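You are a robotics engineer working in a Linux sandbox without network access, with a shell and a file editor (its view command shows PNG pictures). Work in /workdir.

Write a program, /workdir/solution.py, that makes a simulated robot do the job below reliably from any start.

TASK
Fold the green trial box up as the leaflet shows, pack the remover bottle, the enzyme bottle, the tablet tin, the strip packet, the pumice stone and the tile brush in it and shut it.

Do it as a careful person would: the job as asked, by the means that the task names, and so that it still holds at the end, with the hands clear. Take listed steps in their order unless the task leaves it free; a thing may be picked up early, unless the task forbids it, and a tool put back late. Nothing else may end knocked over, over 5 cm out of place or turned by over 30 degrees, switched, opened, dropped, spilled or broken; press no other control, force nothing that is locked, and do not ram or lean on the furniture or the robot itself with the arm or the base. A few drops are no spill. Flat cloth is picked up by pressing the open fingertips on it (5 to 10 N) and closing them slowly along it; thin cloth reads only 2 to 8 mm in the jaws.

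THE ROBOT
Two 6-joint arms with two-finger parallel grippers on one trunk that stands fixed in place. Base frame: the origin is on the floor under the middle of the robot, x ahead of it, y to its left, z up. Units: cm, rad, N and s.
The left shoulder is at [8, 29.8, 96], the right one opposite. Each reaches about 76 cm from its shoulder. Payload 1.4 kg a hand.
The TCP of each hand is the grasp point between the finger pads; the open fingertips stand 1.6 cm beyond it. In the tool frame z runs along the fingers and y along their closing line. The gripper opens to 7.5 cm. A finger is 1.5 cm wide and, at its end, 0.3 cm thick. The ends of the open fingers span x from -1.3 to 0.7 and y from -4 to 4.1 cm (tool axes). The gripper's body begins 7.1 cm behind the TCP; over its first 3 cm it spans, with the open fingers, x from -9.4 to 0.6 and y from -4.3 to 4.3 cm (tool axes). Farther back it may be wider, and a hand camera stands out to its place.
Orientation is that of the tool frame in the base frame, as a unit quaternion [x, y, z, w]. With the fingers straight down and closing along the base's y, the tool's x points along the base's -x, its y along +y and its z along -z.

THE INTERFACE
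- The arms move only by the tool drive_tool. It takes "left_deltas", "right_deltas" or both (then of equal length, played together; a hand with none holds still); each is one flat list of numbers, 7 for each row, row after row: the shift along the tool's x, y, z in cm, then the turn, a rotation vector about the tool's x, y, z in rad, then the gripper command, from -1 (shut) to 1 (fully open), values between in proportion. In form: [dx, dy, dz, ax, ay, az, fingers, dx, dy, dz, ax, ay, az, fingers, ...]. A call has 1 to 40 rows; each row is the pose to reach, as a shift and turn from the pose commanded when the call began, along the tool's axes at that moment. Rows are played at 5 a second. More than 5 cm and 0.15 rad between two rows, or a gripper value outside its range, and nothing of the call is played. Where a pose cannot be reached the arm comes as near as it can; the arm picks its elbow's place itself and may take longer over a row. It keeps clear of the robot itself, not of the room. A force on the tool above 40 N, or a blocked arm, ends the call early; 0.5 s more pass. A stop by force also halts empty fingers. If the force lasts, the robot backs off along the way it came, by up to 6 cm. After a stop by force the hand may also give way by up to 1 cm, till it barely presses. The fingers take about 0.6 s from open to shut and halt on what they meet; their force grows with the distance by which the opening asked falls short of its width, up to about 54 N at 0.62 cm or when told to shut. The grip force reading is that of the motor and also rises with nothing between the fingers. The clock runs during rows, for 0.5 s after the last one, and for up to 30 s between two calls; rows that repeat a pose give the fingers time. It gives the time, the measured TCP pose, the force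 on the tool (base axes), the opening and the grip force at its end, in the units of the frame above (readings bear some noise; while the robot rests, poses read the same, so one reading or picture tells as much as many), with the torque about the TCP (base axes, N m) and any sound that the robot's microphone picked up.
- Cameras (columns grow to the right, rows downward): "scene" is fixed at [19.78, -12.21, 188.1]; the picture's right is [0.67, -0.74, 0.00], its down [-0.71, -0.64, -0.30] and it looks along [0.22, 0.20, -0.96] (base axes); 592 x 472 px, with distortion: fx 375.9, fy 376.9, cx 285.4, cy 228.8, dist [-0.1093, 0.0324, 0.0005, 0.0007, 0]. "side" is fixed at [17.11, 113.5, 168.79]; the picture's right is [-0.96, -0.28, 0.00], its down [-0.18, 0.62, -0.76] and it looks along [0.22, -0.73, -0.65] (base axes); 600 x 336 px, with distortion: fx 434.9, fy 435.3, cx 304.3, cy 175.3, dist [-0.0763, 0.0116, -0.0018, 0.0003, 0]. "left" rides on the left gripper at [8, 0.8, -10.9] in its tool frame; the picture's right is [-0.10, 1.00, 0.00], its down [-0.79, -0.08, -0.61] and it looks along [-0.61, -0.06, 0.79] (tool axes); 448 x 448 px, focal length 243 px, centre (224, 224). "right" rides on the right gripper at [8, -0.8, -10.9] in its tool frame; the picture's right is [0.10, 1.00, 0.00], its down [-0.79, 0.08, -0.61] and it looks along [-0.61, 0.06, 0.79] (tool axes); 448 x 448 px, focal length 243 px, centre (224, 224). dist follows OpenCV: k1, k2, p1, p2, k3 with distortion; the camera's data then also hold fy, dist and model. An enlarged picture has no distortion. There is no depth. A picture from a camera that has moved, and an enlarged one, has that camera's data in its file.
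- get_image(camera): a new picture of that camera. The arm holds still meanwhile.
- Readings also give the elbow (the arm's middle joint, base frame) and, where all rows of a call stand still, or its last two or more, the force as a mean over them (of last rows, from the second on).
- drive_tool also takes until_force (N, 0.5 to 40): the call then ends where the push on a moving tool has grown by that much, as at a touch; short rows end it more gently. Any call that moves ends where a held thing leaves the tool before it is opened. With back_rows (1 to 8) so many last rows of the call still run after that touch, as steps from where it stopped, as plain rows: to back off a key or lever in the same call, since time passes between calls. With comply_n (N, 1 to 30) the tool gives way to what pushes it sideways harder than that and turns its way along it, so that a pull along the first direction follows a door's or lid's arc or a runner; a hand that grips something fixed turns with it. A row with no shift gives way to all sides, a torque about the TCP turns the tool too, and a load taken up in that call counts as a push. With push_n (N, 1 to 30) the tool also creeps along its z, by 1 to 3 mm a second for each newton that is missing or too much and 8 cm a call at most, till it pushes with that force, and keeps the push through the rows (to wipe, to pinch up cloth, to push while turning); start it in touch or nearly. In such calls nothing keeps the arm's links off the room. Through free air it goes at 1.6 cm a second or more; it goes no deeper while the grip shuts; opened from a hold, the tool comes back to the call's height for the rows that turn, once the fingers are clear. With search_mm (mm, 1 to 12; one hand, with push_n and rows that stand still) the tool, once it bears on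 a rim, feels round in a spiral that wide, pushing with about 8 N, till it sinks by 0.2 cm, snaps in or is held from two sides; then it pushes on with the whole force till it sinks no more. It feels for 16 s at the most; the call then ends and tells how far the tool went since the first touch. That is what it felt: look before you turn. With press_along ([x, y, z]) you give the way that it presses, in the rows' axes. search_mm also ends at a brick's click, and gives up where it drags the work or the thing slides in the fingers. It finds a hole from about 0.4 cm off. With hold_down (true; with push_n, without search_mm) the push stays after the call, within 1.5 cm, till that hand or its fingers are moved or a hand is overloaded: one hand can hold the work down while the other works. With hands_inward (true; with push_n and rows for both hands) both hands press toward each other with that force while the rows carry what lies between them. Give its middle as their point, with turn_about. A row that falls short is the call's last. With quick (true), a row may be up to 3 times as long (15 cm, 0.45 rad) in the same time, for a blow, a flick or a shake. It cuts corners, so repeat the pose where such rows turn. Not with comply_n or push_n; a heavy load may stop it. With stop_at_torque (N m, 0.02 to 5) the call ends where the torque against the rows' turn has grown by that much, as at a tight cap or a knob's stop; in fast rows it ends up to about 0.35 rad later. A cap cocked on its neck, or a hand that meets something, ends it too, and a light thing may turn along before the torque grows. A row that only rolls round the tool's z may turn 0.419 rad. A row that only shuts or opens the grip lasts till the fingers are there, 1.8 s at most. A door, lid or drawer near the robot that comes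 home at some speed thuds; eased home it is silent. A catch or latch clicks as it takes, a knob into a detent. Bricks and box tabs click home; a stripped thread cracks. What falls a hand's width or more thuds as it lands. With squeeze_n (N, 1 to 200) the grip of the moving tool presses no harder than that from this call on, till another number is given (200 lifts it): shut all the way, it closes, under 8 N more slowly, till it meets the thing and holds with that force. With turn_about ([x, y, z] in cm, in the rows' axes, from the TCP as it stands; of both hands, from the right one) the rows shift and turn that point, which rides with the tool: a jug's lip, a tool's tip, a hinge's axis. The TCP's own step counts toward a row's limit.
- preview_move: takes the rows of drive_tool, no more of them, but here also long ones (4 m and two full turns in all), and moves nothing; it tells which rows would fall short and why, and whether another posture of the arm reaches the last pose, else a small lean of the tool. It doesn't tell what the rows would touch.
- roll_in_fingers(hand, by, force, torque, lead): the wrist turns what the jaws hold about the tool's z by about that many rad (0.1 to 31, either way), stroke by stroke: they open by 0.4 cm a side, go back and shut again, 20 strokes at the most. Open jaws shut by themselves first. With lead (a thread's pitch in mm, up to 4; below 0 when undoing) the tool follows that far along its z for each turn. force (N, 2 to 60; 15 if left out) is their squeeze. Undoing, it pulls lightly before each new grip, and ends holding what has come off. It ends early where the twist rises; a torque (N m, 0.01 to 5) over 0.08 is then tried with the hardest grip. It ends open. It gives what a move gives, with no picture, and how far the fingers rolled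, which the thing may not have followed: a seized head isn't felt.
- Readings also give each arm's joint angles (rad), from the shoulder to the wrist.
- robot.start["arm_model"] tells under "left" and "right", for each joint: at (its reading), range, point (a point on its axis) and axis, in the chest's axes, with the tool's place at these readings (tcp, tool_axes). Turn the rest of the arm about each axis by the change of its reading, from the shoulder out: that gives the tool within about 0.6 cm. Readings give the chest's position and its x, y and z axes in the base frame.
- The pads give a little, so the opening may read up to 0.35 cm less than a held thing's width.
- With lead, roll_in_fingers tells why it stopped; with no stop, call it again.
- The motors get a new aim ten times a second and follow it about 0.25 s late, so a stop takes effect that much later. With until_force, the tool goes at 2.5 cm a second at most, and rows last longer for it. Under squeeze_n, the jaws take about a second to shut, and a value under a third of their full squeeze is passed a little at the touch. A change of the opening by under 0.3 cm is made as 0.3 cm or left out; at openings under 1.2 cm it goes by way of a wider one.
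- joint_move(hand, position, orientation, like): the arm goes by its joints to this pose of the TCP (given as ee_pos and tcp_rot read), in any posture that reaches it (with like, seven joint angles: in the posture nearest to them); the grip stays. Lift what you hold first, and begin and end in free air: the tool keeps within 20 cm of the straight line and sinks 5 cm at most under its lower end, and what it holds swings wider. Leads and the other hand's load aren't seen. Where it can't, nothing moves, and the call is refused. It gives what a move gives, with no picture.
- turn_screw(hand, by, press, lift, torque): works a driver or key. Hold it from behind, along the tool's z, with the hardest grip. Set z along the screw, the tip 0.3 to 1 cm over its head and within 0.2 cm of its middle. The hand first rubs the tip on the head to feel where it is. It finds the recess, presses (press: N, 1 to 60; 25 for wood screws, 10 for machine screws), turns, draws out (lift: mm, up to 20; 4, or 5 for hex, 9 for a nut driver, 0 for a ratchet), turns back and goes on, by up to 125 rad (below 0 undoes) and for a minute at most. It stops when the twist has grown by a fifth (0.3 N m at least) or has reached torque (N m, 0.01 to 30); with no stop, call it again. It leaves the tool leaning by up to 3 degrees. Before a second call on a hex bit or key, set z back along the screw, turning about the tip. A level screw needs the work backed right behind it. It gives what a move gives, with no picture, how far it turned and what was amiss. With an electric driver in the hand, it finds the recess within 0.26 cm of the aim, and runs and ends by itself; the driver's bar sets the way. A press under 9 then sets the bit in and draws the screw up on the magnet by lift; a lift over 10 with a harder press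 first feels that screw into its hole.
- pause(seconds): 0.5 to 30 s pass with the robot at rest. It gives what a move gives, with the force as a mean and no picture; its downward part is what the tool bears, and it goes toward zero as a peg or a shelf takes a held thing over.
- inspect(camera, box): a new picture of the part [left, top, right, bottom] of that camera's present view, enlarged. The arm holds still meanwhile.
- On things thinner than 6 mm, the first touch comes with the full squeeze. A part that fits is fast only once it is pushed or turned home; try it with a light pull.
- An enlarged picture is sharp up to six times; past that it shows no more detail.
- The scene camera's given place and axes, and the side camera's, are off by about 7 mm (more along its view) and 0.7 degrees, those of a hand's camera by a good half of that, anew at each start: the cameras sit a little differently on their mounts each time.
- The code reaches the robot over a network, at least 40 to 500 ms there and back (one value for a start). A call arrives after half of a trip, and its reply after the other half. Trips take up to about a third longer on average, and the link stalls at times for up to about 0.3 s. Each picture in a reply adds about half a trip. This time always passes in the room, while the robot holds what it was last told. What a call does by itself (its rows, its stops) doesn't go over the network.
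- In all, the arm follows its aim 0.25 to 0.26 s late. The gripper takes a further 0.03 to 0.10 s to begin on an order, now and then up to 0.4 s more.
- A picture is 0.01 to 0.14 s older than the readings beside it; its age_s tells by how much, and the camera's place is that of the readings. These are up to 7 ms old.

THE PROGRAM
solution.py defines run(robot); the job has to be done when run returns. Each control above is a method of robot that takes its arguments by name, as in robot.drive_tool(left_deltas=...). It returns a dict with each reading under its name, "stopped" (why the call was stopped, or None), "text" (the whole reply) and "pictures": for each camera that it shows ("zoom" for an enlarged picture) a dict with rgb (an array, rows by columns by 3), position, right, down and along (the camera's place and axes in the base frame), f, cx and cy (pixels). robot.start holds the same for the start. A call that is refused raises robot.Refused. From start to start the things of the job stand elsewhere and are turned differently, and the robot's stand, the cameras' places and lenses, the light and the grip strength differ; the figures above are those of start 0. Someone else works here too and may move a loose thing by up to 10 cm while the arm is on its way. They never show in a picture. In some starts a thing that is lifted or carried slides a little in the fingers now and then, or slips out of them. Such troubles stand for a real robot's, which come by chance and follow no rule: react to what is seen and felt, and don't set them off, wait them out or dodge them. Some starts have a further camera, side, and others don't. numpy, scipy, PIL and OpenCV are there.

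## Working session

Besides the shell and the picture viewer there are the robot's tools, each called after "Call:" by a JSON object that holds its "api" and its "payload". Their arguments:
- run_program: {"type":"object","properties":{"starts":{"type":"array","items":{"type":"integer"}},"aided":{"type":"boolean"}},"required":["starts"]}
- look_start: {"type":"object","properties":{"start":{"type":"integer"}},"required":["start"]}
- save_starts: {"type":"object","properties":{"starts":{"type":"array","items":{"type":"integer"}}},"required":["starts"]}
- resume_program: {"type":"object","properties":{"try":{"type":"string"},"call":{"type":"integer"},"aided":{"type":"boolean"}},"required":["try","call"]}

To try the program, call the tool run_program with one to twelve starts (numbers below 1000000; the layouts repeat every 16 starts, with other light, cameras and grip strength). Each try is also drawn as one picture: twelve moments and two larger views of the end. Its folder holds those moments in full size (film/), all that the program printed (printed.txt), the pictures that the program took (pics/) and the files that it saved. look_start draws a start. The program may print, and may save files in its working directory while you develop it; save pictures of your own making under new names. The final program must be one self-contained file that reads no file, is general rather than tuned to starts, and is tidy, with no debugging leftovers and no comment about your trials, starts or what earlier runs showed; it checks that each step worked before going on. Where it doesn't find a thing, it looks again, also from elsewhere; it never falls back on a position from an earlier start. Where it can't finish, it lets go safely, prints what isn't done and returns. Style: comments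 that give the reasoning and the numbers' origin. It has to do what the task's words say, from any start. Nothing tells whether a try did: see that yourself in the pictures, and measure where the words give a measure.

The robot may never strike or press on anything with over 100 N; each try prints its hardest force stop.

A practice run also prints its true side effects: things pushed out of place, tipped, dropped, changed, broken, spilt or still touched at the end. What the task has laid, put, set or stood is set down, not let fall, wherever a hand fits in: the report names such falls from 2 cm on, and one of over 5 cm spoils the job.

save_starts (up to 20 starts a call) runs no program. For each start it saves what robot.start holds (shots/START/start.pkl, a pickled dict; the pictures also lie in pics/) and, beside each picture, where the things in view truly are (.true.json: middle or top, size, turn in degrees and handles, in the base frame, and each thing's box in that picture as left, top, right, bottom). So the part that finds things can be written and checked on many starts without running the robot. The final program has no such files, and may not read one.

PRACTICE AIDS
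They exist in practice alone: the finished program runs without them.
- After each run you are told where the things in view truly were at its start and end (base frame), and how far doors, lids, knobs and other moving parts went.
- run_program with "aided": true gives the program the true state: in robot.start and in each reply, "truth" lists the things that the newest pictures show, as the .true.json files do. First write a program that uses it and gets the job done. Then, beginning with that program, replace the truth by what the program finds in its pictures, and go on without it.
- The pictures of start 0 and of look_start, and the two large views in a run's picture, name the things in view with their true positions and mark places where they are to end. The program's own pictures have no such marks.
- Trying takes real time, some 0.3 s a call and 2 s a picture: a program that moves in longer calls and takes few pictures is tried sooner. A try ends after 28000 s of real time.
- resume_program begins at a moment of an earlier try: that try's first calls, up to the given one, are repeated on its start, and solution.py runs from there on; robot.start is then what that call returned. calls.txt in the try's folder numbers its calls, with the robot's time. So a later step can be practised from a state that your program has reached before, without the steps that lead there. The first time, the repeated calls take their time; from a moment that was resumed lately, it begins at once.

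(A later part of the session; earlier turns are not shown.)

```bash
cd /workdir && ls runs | tail -15 && cat lg.sh && wc -l *.py
```

```text
067_start6
067_start8
067_start9
068_start0
068_start1
068_start10
068_start11
068_start12
068_start13
068_start15
068_start2
068_start4
068_start7
068_start8
068_start9
#!/bin/bash
# lg.sh RUN_START [from-pattern] [to-pattern] : compact log
sed -n "/${2:-== stage 1}/,/${3:-^took}/p" /workdir/runs/${1%_*}_start${1#*_}/log.txt | grep -v "^order\|^Trouble while" | sed 's/np.float64//g; s/np.float32//g; s/array//g; s/  */ /g; s/\[ /[/g; s/(the readings are from after the stop)//; s/; the commanded pose is now the measured one//' | cut -c1-${W:-170}
    34 an.py
    37 body.py
    22 cal.py
    39 cal2.py
    36 cal3.py
   237 calib.py
   132 core.py
   103 dev.py
   110 devh.py
    47 dry.py
     9 ed.py
   369 fold.py
    11 fr.py
    15 geo.py
   156 job.py
    43 kin.py
   238 lid.py
    13 mont.py
    20 ol.py
    17 ov.py
   219 pack.py
    14 rect.py
    20 reg.py
     8 regear.py
   507 rig.py
     7 solution.py
    10 st.py
    95 things.py
    17 top.py
    19 tr.py
   258 vis.py
  2862 total
```

```bash
cd /workdir && for s in 9 12 4 10 15 8 11 0 1 7 13 2; do echo "#### $s"; grep -n -E "TROUBLE|STOP|VISBAD|DONE|Traceback|not done|NOT" runs/068_start$s/log.txt | cut -c1-200; done
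```

```text
#### 9
123:  [176 t496] VISBAD ['pose'] [44.9   1.06] 24.5 {} err [ 0.76 -0.1   0.9 ] TRUE far=87 front=0 near=94 nBE=-37 nFE=-34
204:STOP stopped in row 40 (right hand): the held thing left the tool; the commanded pose is now the measured one [] [('left', array([-2.28,  2.89, 22.62]), np.float64(4.3), np.float64(2.5)), ('right'
208:STOP stopped in row 6 (right hand): the force on the tool passed its limit at 40 N (the readings are from after the stop); the commanded pose is now the measured one [] [('left', array([-3.6,  4.1
210:TROUBLE stopped in row 6 (right hand): the force on the tool passed its limit at 40 N (the readings are from after the stop); the commanded pose is now the measured one
390:DONE
#### 12
72:STOP stopped in row 14 (right hand): the force on the tool passed its limit at 40 N (the readings are from after the stop); the commanded pose is now the measured one [] [('left', array([-0.1,  0. 
74:TROUBLE stopped in row 14 (right hand): the force on the tool passed its limit at 40 N (the readings are from after the stop); the commanded pose is now the measured one
192:STOP stopped in row 39 (right hand): the held thing left the tool; the commanded pose is now the measured one [] [('left', array([-3.  ,  4.76, 26.1 ]), np.float64(4.3), np.float64(1.8)), ('right'
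296:  [384 t1044] VISBAD ['pose'] [40.84 -1.72] 10.9 {} err [0.8  0.11 0.88] TRUE back=29 fBE=87 inner=100 near=89 nBE=84 nFE=90 nwing=86 top=79
359:DONE
#### 4
6:STOP None ["left hand out of reach, approached as far as the arm can: row 19 (row 19: the arm would meet the robot's body; short by 0.4 cm and 0.052 rad)"] [('left', array([ 0.4, -0.7, -1.1]), np.fl
8:STOP None ["left hand out of reach, approached as far as the arm can: row 1 (row 1: the arm would meet the robot's body; short by 1.3 cm and 0.035 rad)"] [('left', array([0.9, 1. , 0.3]), np.float64
112:STOP stopped in row 8 (left hand): the force on the tool passed its limit at 40 N (the readings are from after the stop); the commanded pose is now the measured one [] [('left', array([-5.2,  4.4,
114:TROUBLE stopped in row 8 (left hand): the force on the tool passed its limit at 40 N (the readings are from after the stop); the commanded pose is now the measured one
305:  [381 t1008] VISBAD ['pose'] [38.69 -0.27] 6.3 {'flap': 66} err [-0.1  -0.85 -0.07] TRUE far=90 fFE=90 flap=70 front=90 inner=99 near=90 nFE=90 top=82
361:  [443 t1150] VISBAD ['pose'] [40.43 -2.73] 13.0 {} err [ 0.53 -0.44  1.61] TRUE back=28 fBE=86 inner=98 near=90 nBE=86 nFE=90 nwing=89 top=81
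424:DONE
#### 10
119:  [172 t396] VISBAD ['near back ear'] [ 39.15 -10.94] 14.5 {'near': 94, 'nBE': 0, 'nFE': -26} err [ 0.08 -0.05 -0.14] TRUE far=90 fBE=-31 front=-0 near=91 nBE=-28 nFE=-28
123:  [176 t410] VISBAD ['pose'] [ 39.63 -10.86] 15.7 {} err [ 0.56 -0.09  1.02] TRUE far=90 front=-0 near=91 nBE=-28 nFE=-28
197:  [270 t619] VISBAD ['front'] [37.37  0.36] 2.8 {'front': 61} err [-0.08 -0.53  0.13] TRUE far=86 fBE=81 front=45 near=86 nBE=84 top=17
203:  [276 t634] VISBAD ['pose'] [37.36 -0.11] 2.5 {} err [-0.12 -1.   -0.11] TRUE far=86 fBE=81 front=45 near=86 nBE=84 top=17
204:STOP stopped in row 38 (right hand): the held thing left the tool; the commanded pose is now the measured one [] [('left', array([-0.91,  2.31, 21.97]), np.float64(5.2), np.float64(9.4)), ('right'
319:  [414 t980] VISBAD ['pose'] [38.37 -0.6 ] 10.9 {} err [ 0.74 -0.1   2.3 ] TRUE back=24 fBE=82 front=90 inner=95 near=89 nBE=84 nFE=90 top=84
327:  [422 t1002] VISBAD ['pose'] [38.07 -0.76] 10.0 {} err [ 0.42 -0.22  1.31] TRUE back=24 far=89 fBE=82 fFE=90 front=90 inner=95 nBE=84 top=84
378:DONE
#### 15
73:  [120 t298] VISBAD ['near back ear', 'near front ear'] [46.   -6.77] 39.6 {'near': 96, 'nBE': -30, 'nFE': -30} err [ 0.06  0.05 -0.08] TRUE far=0 front=0 near=95 nBE=-40 nFE=-41
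99:STOP stopped in row 7 (left hand): the arm was blocked (hand on something outside); the commanded pose is now the measured one [] [('left', array([8.62, 3.31, 7.46]), np.float64(3.9), np.float64(8.
101:TROUBLE stopped in row 7 (left hand): the arm was blocked (hand on something outside); the commanded pose is now the measured one
109:  [159 t424] VISBAD ['pose'] [46.3  -6.31] 43.8 {} err [ 0.89 -0.07  2.16] TRUE far=84 front=0 near=95 nBE=-40 nFE=-40
195:STOP stopped in row 40 (right hand): the held thing left the tool; the commanded pose is now the measured one [] [('left', array([-2.84,  3.4 , 24.71]), np.float64(4.4), np.float64(2.7)), ('right'
199:STOP stopped in row 7 (right hand): the force on the tool passed its limit at 40 N (the readings are from after the stop); the commanded pose is now the measured one [] [('left', array([-1.3,  3. 
201:TROUBLE stopped in row 7 (right hand): the force on the tool passed its limit at 40 N (the readings are from after the stop); the commanded pose is now the measured one
238:TROUBLE the fingers missed the card
245:  [319 t840] VISBAD ['pose'] [39.44 -4.7 ] 28.5 {} err [ 0.12 -0.72  0.83] TRUE far=90 fFE=90 front=90 inner=99 near=90 nBE=86 nFE=90 top=80
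349:STOP stopped in row 7 (left hand): the held thing left the tool; the commanded pose is now the measured one [] [('left', array([ 0.02, -0.14, -0.97]), np.float64(52.6), np.float64(3.9)), ('right',
351:TROUBLE stopped in row 7 (left hand): the held thing left the tool; the commanded pose is now the measured one
406:TROUBLE the strip packet isn't to be found
#### 8
346:DONE
#### 11
77:  [122 t330] VISBAD ['pose'] [53.05  4.21] 23.7 {} err [0.57 0.01 1.57] TRUE front=0 near=95 nBE=-42 nFE=-42
134:STOP stopped in row 2 (right hand): the force on the tool passed its limit at 40 N (the readings are from after the stop); the commanded pose is now the measured one [] [('left', array([0. , 0.5, 
136:TROUBLE stopped in row 2 (right hand): the force on the tool passed its limit at 40 N (the readings are from after the stop); the commanded pose is now the measured one
137:STOP stopped in row 3 (right hand): the arm was blocked; the commanded pose is now the measured one [] [('left', array([-0.9, -0.6,  2.9]), np.float64(10.2), np.float64(8.4)), ('right', array([-0.
198:STOP stopped in row 40 (right hand): the held thing left the tool; the commanded pose is now the measured one [] [('left', array([-2.79,  2.58, 22.88]), np.float64(4.5), np.float64(3.1)), ('right'
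238:  [319 t841] VISBAD ['near wing'] [39.74 -3.89] 29.1 {'nwing': 96} err [-0.    0.61 -0.02] TRUE fFE=90 flap=-10 front=90 inner=93 near=89 nFE=90 nwing=87 top=87
375:DONE
#### 0
97:  [151 t426] VISBAD ['pose'] [40.43  8.61] -29.4 {} err [ 0.31 -0.45  1.59] TRUE far=90 front=0 near=89 nBE=-20 nFE=-20
150:  [219 t597] VISBAD ['pose'] [37.66  0.09] 2.1 {} err [-0.71 -0.27 -0.98] TRUE far=91 fBE=84 fFE=78 front=0 near=78 nBE=82 nFE=84
171:  [244 t662] VISBAD ['front'] [38.24 -0.13] 3.1 {'front': 54} err [-0.14 -0.52  0.08] TRUE far=84 fBE=84 front=45 near=86 nBE=82 top=12
207:  [287 t799] VISBAD ['far wing'] [38.68 -4.71] 29.2 {'fwing': 97} err [-0.17  0.1   1.16] TRUE fFE=90 fwing=88 flap=-9 front=90 inner=100 near=89 nFE=90 top=80
281:  [366 t1010] VISBAD ['pose'] [40.26 -1.25] 11.4 {} err [0.97 0.1  1.36] TRUE back=30 fBE=84 inner=98 near=89 nBE=83 nFE=90 nwing=86 top=81
356:DONE
#### 1
115:  [166 t427] VISBAD ['pose'] [39.91  5.32] 38.4 {} err [ 0.98 -0.14  1.57] TRUE far=88 front=0 near=94 nBE=-38 nFE=-35
196:STOP stopped in row 40 (right hand): the held thing left the tool; the commanded pose is now the measured one [] [('left', array([-3.57,  5.03, 26.84]), np.float64(4.4), np.float64(3.2)), ('right'
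296:  [382 t957] VISBAD ['pose'] [42.41 -0.78] 10.8 {} err [1.32 0.05 0.96] TRUE back=26 fBE=85 front=90 inner=93 near=89 nBE=82 nFE=90 top=86
362:DONE
#### 7
125:  [184 t473] VISBAD ['near back ear'] [42.85  0.21] 25.8 {'near': 95, 'nBE': -1, 'nFE': -26} err [0.09 0.08 0.03] TRUE far=89 fBE=-39 front=0 near=91 nBE=-26 nFE=-26
159:  [225 t574] VISBAD ['pose'] [40.04  0.13] 4.3 {} err [0.44 0.1  1.53] TRUE far=82 fBE=87 fFE=-31 front=-0 nBE=83
209:STOP stopped in row 40 (right hand): the held thing left the tool; the commanded pose is now the measured one [] [('left', array([-3.07,  3.11, 24.35]), np.float64(4.4), np.float64(2.7)), ('right'
213:STOP stopped in row 5 (right hand): the force on the tool passed its limit at 40 N (the readings are from after the stop); the commanded pose is now the measured one [] [('left', array([-2.4,  2.7
215:TROUBLE stopped in row 5 (right hand): the force on the tool passed its limit at 40 N (the readings are from after the stop); the commanded pose is now the measured one
317:  [404 t1026] VISBAD ['pose'] [41.08 -1.33] 10.7 {} err [0.81 0.13 1.94] TRUE back=26 fBE=87 front=90 inner=98 near=89 nBE=83 nFE=90 top=81
322:  [410 t1034] VISBAD ['pose'] [40.81 -1.3 ] 10.0 {} err [0.55 0.2  1.25] TRUE back=26 far=91 fBE=87 inner=98 near=89 nBE=83 nFE=90 top=81
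389:DONE
#### 13
46:  [92 t228] VISBAD ['near back ear'] [41.53  2.95] -32.4 {'near': 96, 'nBE': -24, 'nFE': -39} err [-0.08  0.04  0.79] TRUE far=0 front=0 near=95 nBE=-41 nFE=-41
131:  [199 t499] VISBAD ['pose'] [39.26  0.34] 0.9 {} err [-0.6   0.08 -0.85] TRUE far=92 fBE=86 fFE=82 front=0 near=84 nBE=85 nFE=86
152:  [224 t558] VISBAD ['front'] [39.77 -0.05] 1.8 {'front': 58} err [-0.11 -0.32  0.04] TRUE far=87 fBE=86 front=46 near=91 nBE=85 top=15
319:DONE
#### 2
102:STOP stopped in row 9 (left hand): the force on the tool passed its limit at 40 N (the readings are from after the stop); the commanded pose is now the measured one [] [('left', array([0.6, 1.1, 2
104:TROUBLE stopped in row 9 (left hand): the force on the tool passed its limit at 40 N (the readings are from after the stop); the commanded pose is now the measured one
125:STOP stopped in row 15 (left hand): the force on the tool passed its limit at 40 N (the readings are from after the stop); the commanded pose is now the measured one [] [('left', array([1.5, 1.2, 
127:TROUBLE stopped in row 15 (left hand): the force on the tool passed its limit at 40 N (the readings are from after the stop); the commanded pose is now the measured one
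230:  [300 t924] VISBAD ['front'] [39.97  0.68] 3.6 {'front': 55} err [-0.05 -0.24 -0.19] TRUE far=86 fBE=86 front=47 near=90 nBE=83 top=15
333:  [419 t1287] VISBAD ['pose'] [41.88 -0.55] 12.0 {} err [ 0.67 -0.09  2.28] TRUE back=27 fBE=85 inner=98 near=89 nBE=84 nFE=90 nwing=91 top=81
338:  [425 t1296] VISBAD ['pose'] [41.73 -0.69] 11.3 {} err [ 0.51 -0.2   1.58] TRUE back=27 fBE=85 front=90 inner=98 near=89 nBE=84 nFE=90 top=81
397:DONE
```

```bash
cd /workdir && W=230 ./lg.sh 068_15 "== stage 7" | head -120
```

```text
STEP == stage 7 @346 t931 17:49
STEP pack the remover bottle @346 t931 17:49
PLAN take the remover bottle -13.4 -0.8
grasp right [-0.67 -0.13 -0.73] [0. 0. 0.82]
 item remover bottle 0.9 [-0.18 0.04] 0
 [348] item err [-0.15 -0.37] 0 z 75.1 tilt 0 in box [1.83 -53.3 ]
 took 4.3 [-0.07 -0.13 -0.14] [-0.28 0.06 -0. ]
 travel right [0.5 0.39 2.01 0.46 0.84 -1.1 ] vias 2 short 0.3
 observe 0 ['scene', 'right'] 44 [0.97 0.67] [0.19 0.21] inf [0.11 -0.18] 0.0
 observe 1 ['scene', 'right', 'side'] 167 [1. 0.75 0.94] [0.06 0.11] inf [0.04 -0.04] -0.1
 [355 t966] est [39.37 -0.16] 10.4 {} err [0.14 -0.08 -0.19] TRUE back=33 fFE=90 front=90 inner=98 near=90 nBE=86 nFE=90 top=81
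 set 4.16 [0.01 -0.06 -0.13] [-0.41 0.5 -0. ] [-0.13 -2.81 8.1 ]
 item remover bottle 0 [0. 0.] 0
 [359] item err [0.6 -0.13] 0 z 75.4 tilt 0 in box [-5.77 -1.7 ]
 item remover bottle 0 [0. 0.] 0
 [359] item err [0.6 -0.13] 0 z 75.4 tilt 0 in box [-5.77 -1.7 ]
 item remover bottle 0.61 [-0.6 0. ] 0
 [362] item err [-0. -0.13] 0 z 75.4 tilt 0 in box [-5.77 -1.7 ]
 observe 0 ['scene', 'left'] 52 [1. 0.65] [0.13 0.26] inf [-0.08 -0.24] -0.2
 observe 1 ['scene', 'left', 'side'] 111 [1. 0.65 0.87] [0.08 0.1 ] inf [-0.1 -0.06] 0.0
 [365 t990] est [39.27 -0.22] 10.5 {} err [0.02 -0.12 -0.15] TRUE back=32 far=90 fBE=86 front=90 inner=98 near=90 nBE=85 top=81
STEP pack the enzyme bottle @365 t990 17:50
PLAN take the enzyme bottle -1.2 1.3
grasp right [0. 0. -1.] [-1.5 0. 0.7]
 item enzyme bottle 0.88 [-0. 0.1] -1
 [368] item err [-0.4 -0.25] 0 z 75.1 tilt 0 in box [1.77 -39.94]
 took 4.14 [-0.05 -0.07 -0.09] [-0.03 0.04 -0. ]
 travel right [0.75 0.83 1.21 1.1 1.52 -0.95] vias 2 short 0.1
 observe 0 ['scene', 'right'] 67 [1. 0.86] [0.13 0.23] inf [0.09 0.02] -0.1
 [374 t1023] est [39.36 -0.2 ] 10.4 {} err [0.11 -0.12 -0.27] TRUE far=90 fFE=90 front=90 inner=98 near=90 nBE=85 nFE=90 top=81
 set 4.14 [0.18 -0.1 -0.12] [0.11 0.24 -0. ] [-0.81 1.69 6.56]
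 item enzyme bottle 0.71 [0.2 0. ] 0
 [378] item err [-0.04 0.17] 0 z 75.4 tilt 0 in box [-0.62 -2.54]
 observe 0 ['scene', 'right'] 74 [0.96 0.85] [0.12 0.16] inf [-0.03 -0.04] -0.2
 [380 t1031] est [39.33 -0.24] 10.2 {} err [0.08 -0.15 -0.42] TRUE far=90 fFE=90 front=90 inner=98 near=90 nBE=85 nFE=90 top=81
STEP pack the tablet tin @380 t1031 17:52
PLAN take the tablet tin -3.2 0.1
grasp right [-0.26 0. -0.97] [0. 0. 0.7]
 item tablet tin 0.92 [0.5 -0.05] 0
 [382] item err [-0.31 -0.56] 38 z 75.1 tilt 0 in box [-11.08 -48.97]
 took 5.06 [-0.03 0. -0.24] [-0.19 -0.19 -0. ]
 observe 0 ['scene', 'right'] 45 [1. 0.84] [0.14 0.26] inf [0.07 0.05] 0.2
 observe 1 ['scene', 'right', 'side'] 206 [1. 0.89 0.93] [0.07 0.14] inf [0.08 0.17] -0.0
 [389 t1057] est [39.4 -0.07] 10.2 {} err [0.18 0.01 -0.45] TRUE far=90 fBE=86 fFE=90 front=90 inner=98 near=90 nFE=90 top=81
 set 5.06 [0.04 -0.01 -0.17] [0.2 -0.22 -0. ] [0.47 -0.63 6.18]
 item tablet tin 0.67 [-0.15 0.2 ] 0
 [393] item err [-0.03 0.06] -41 z 75.4 tilt 0 in box [5.33 -4.29]
 observe 0 ['scene', 'right'] 46 [1. 0.89] [0.14 0.25] inf [-0.18 -0.08] -0.1
 observe 1 ['scene', 'right', 'side'] 205 [1. 0.8 0.94] [0.07 0.15] inf [-0.05 -0.03] -0.2
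 [396 t1066] est [39.35 -0.1 ] 10.0 {} err [0.13 -0.01 -0.67] TRUE far=90 fBE=86 fFE=90 front=90 inner=98 near=90 nFE=90 top=81
STEP pack the strip packet @396 t1066 17:52
PLAN take the strip packet -0.1 2.2
grasp left [0. 0. -1.] [0. 0. 0.7]
 item strip packet 0.92 [0.02 -0.03] -2
 [399] item err [-0.09 -0.46] -2 z 75.0 tilt 0 in box [6.01 44.84]
 took 3.22 [-0.03 -0.14 -0.3 ] [0.11 0.24 -0. ]
 observe 0 ['scene', 'left'] 92 [1. 0.9] [0.06 0.23] inf [-0.11 0.03] 0.3
 [405 t1097] est [39.24 -0.06] 10.2 {} err [0.03 0.04 -0.42] TRUE back=32 fBE=86 inner=98 near=90 nBE=85 nFE=90 nwing=86 top=81
 set 3.22 [-0.17 0.05 -0.31] [0.08 -0.25 -0. ] [1.23 1.33 5.7 ]
 item strip packet 0.91 [0.05 -0.1 ] 0
 [409] item err [0.06 -0.14] 1 z 75.3 tilt 0 in box [-4.31 5.34]
 observe 0 ['scene', 'left'] 93 [1. 0.91] [0.06 0.22] inf [-0. -0.02] -0.0
 [411 t1105] est [39.24 -0.09] 10.2 {} err [0.02 0.02 -0.46] TRUE back=32 fBE=86 inner=98 near=90 nBE=85 nFE=90 nwing=86 top=81
STEP pack the pumice stone @411 t1105 17:53
PLAN take the pumice stone -1.3 2.8
grasp left [0.26 0.17 -0.95] [0. 0. 0.75]
 item pumice stone 0.95 [-0.05 0. ] 0
 [413] item err [0.05 0.18] 1 z 75.1 tilt 0 in box [25.18 23.87]
 took 3.54 [0.02 -0.02 -0.26] [0.13 0.12 -0. ]
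 observe 0 ['scene', 'left'] 55 [1. 0.65] [0.13 0.13] inf [0.07 -0.17] 0.1
 [419 t1127] est [39.31 -0.25] 10.3 {} err [0.05 -0.16 -0.36] TRUE back=32 far=90 fBE=86 fFE=90 front=90 inner=98 nBE=85 top=81
 set 3.36 [-0.24 0.26 -0.06] [0.16 -0.08 -0. ] [-1.15 0.1 4.69]
 item pumice stone 0.88 [0.2 0.1] -2
 [423] item err [-0.4 0.06] 0 z 75.4 tilt 0 in box [5.4 1.57]
 observe 0 ['scene', 'left'] 60 [1. 0.72] [0.14 0.14] inf [0.07 0.03] 0.1
 [425 t1136] est [39.38 -0.22] 10.3 {} err [0.13 -0.14 -0.29] TRUE back=32 far=90 fBE=86 fFE=90 front=90 inner=98 nBE=85 top=81
STEP pack the tile brush @425 t1136 17:54
PLAN slide the tile brush -2.4 1.2
PLAN take the tile brush -2.9 1.6
grasp left [0. 0.34 -0.94] [0. 0. 1.03]
 item tile brush 0.85 [-0.6 -0.02] 7
 [429] item err [0.01 0.09] 3 z 75.1 tilt 0 in box [29.29 16.86]
 took 2.99 [0.08 0.12 0.11] [0.17 0.12 -0. ]
STOP stopped in row 7 (left hand): the held thing left the tool [] [('left', ([0.02, -0.14, -0.97]), (52.6), (3.9)), ('right', ([0.63, -0.48, 0.34]), (52.6), (4.1))]
TROUBLE stopped in row 7 (left hand): the held thing left the tool
realign [-1. -7. 0. -1. 3. 2.]
 observe 0 ['scene'] 28 [1.] [0.18 0.35] inf [-0.05 0.05] -0.1
 observe 1 ['scene', 'side'] 125 [0.96 0.93] [0.1 0.13] inf [-0.06 -0.04] 0.0
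 [437 t1177] est [39.32 -0.26] 10.4 {} err [0.06 -0.16 -0.26] TRUE fwing=87 flap=68 nwing=86
STEP pack the tile brush @437 t1177 17:55
PLAN take the tile brush -2.9 1.9
grasp left [0. 0.34 -0.94] [0. 0. 1.03]
 item tile brush 0.81 [-0.03 0.63] 2
 [439] item err [0.17 0.15] 3 z 75.1 tilt 0 in box [29.58 16.43]
 took 2.99 [-0.05 0.22 0.08] [0.13 0.32 -0. ]
 observe 0 ['scene', 'left'] 29 [1. 0.74] [0.14 0.26] inf [-0.08 0.12] 0.1
 observe 1 ['scene', 'left', 'side'] 97 [1. 0.78 0.91] [0.09 0.11] inf [-0.02 0.03] -0.2
 [446 t1200] est [39.3 -0.23] 10.2 {} err [0.05 -0.13 -0.45] TRUE back=32 far=90 fBE=86 fFE=90 fwing=87 nBE=85 top=81
 set 2.99 [-0.06 0.14 0.18] [0.08 -0.18 -0. ] [1.21 0.55 6.8 ]
 item tile brush 0.87 [0.35 -0.4 ] 0
 [450] item err [-0.14 0.15] 1 z 75.4 tilt 0 in box [5.21 5.46]
 observe 0 ['scene', 'left'] 35 [1. 0.82] [0.14 0.3 ] inf [-0.01 0.15] 0.3
 observe 1 ['scene', 'left', 'side'] 92 [1. 0.82 0.91] [0.09 0.11] inf [0.01 0.09] 0.2
 [453 t1209] est [39.31 -0.14] 10.4 {} err [0.08 -0.05 -0.25] TRUE back=31 far=90 fBE=86 fFE=90 fwing=87 inner=98 nBE=85 top=81
 item remover bottle 0.47 [0. 0.15] 0
 [455] item err [-0.2 0.05] 1 z 75.4 tilt 0 in box [-5.74 -1.93]
 item enzyme bottle 0.53 [0.85 -0.1 ] 0
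 [455] item err [0.81 0.06] 0 z 75.4 tilt 0 in box [-0.58 -2.61]
 item tablet tin 0.58 [-0.08 -0.3 ] 0
 [455] item err [-0.28 -0.11] -41 z 75.4 tilt 0 in box [5.42 -4.25]
 item strip packet 0.26 [-0. 0.05] 0
 [455] item err [0.08 0.02] 0 z 75.3 tilt 0 in box [-4.36 5.34]
 item strip packet 0.26 [-0. 0.05] 180
 [455] item err [0.08 0.01] 0 z 75.3 tilt 0 in box [-4.36 5.34]
 item strip packet 0.03 [-0.05 0.33] -7
 [457] item err [0.03 0.29] -6 z 75.3 tilt 0 in box [-4.36 5.34]
 item strip packet 0.17 [3.09 -2.26] -82
 [457] item err [3.19 -2.27] -81 z 75.3 tilt 0 in box [-4.36 5.34]
 item pumice stone 0.74 [-0.25 0.05] 0
 [457] item err [-0.15 0.01] -1 z 75.4 tilt 0 in box [5.38 1.45]
```

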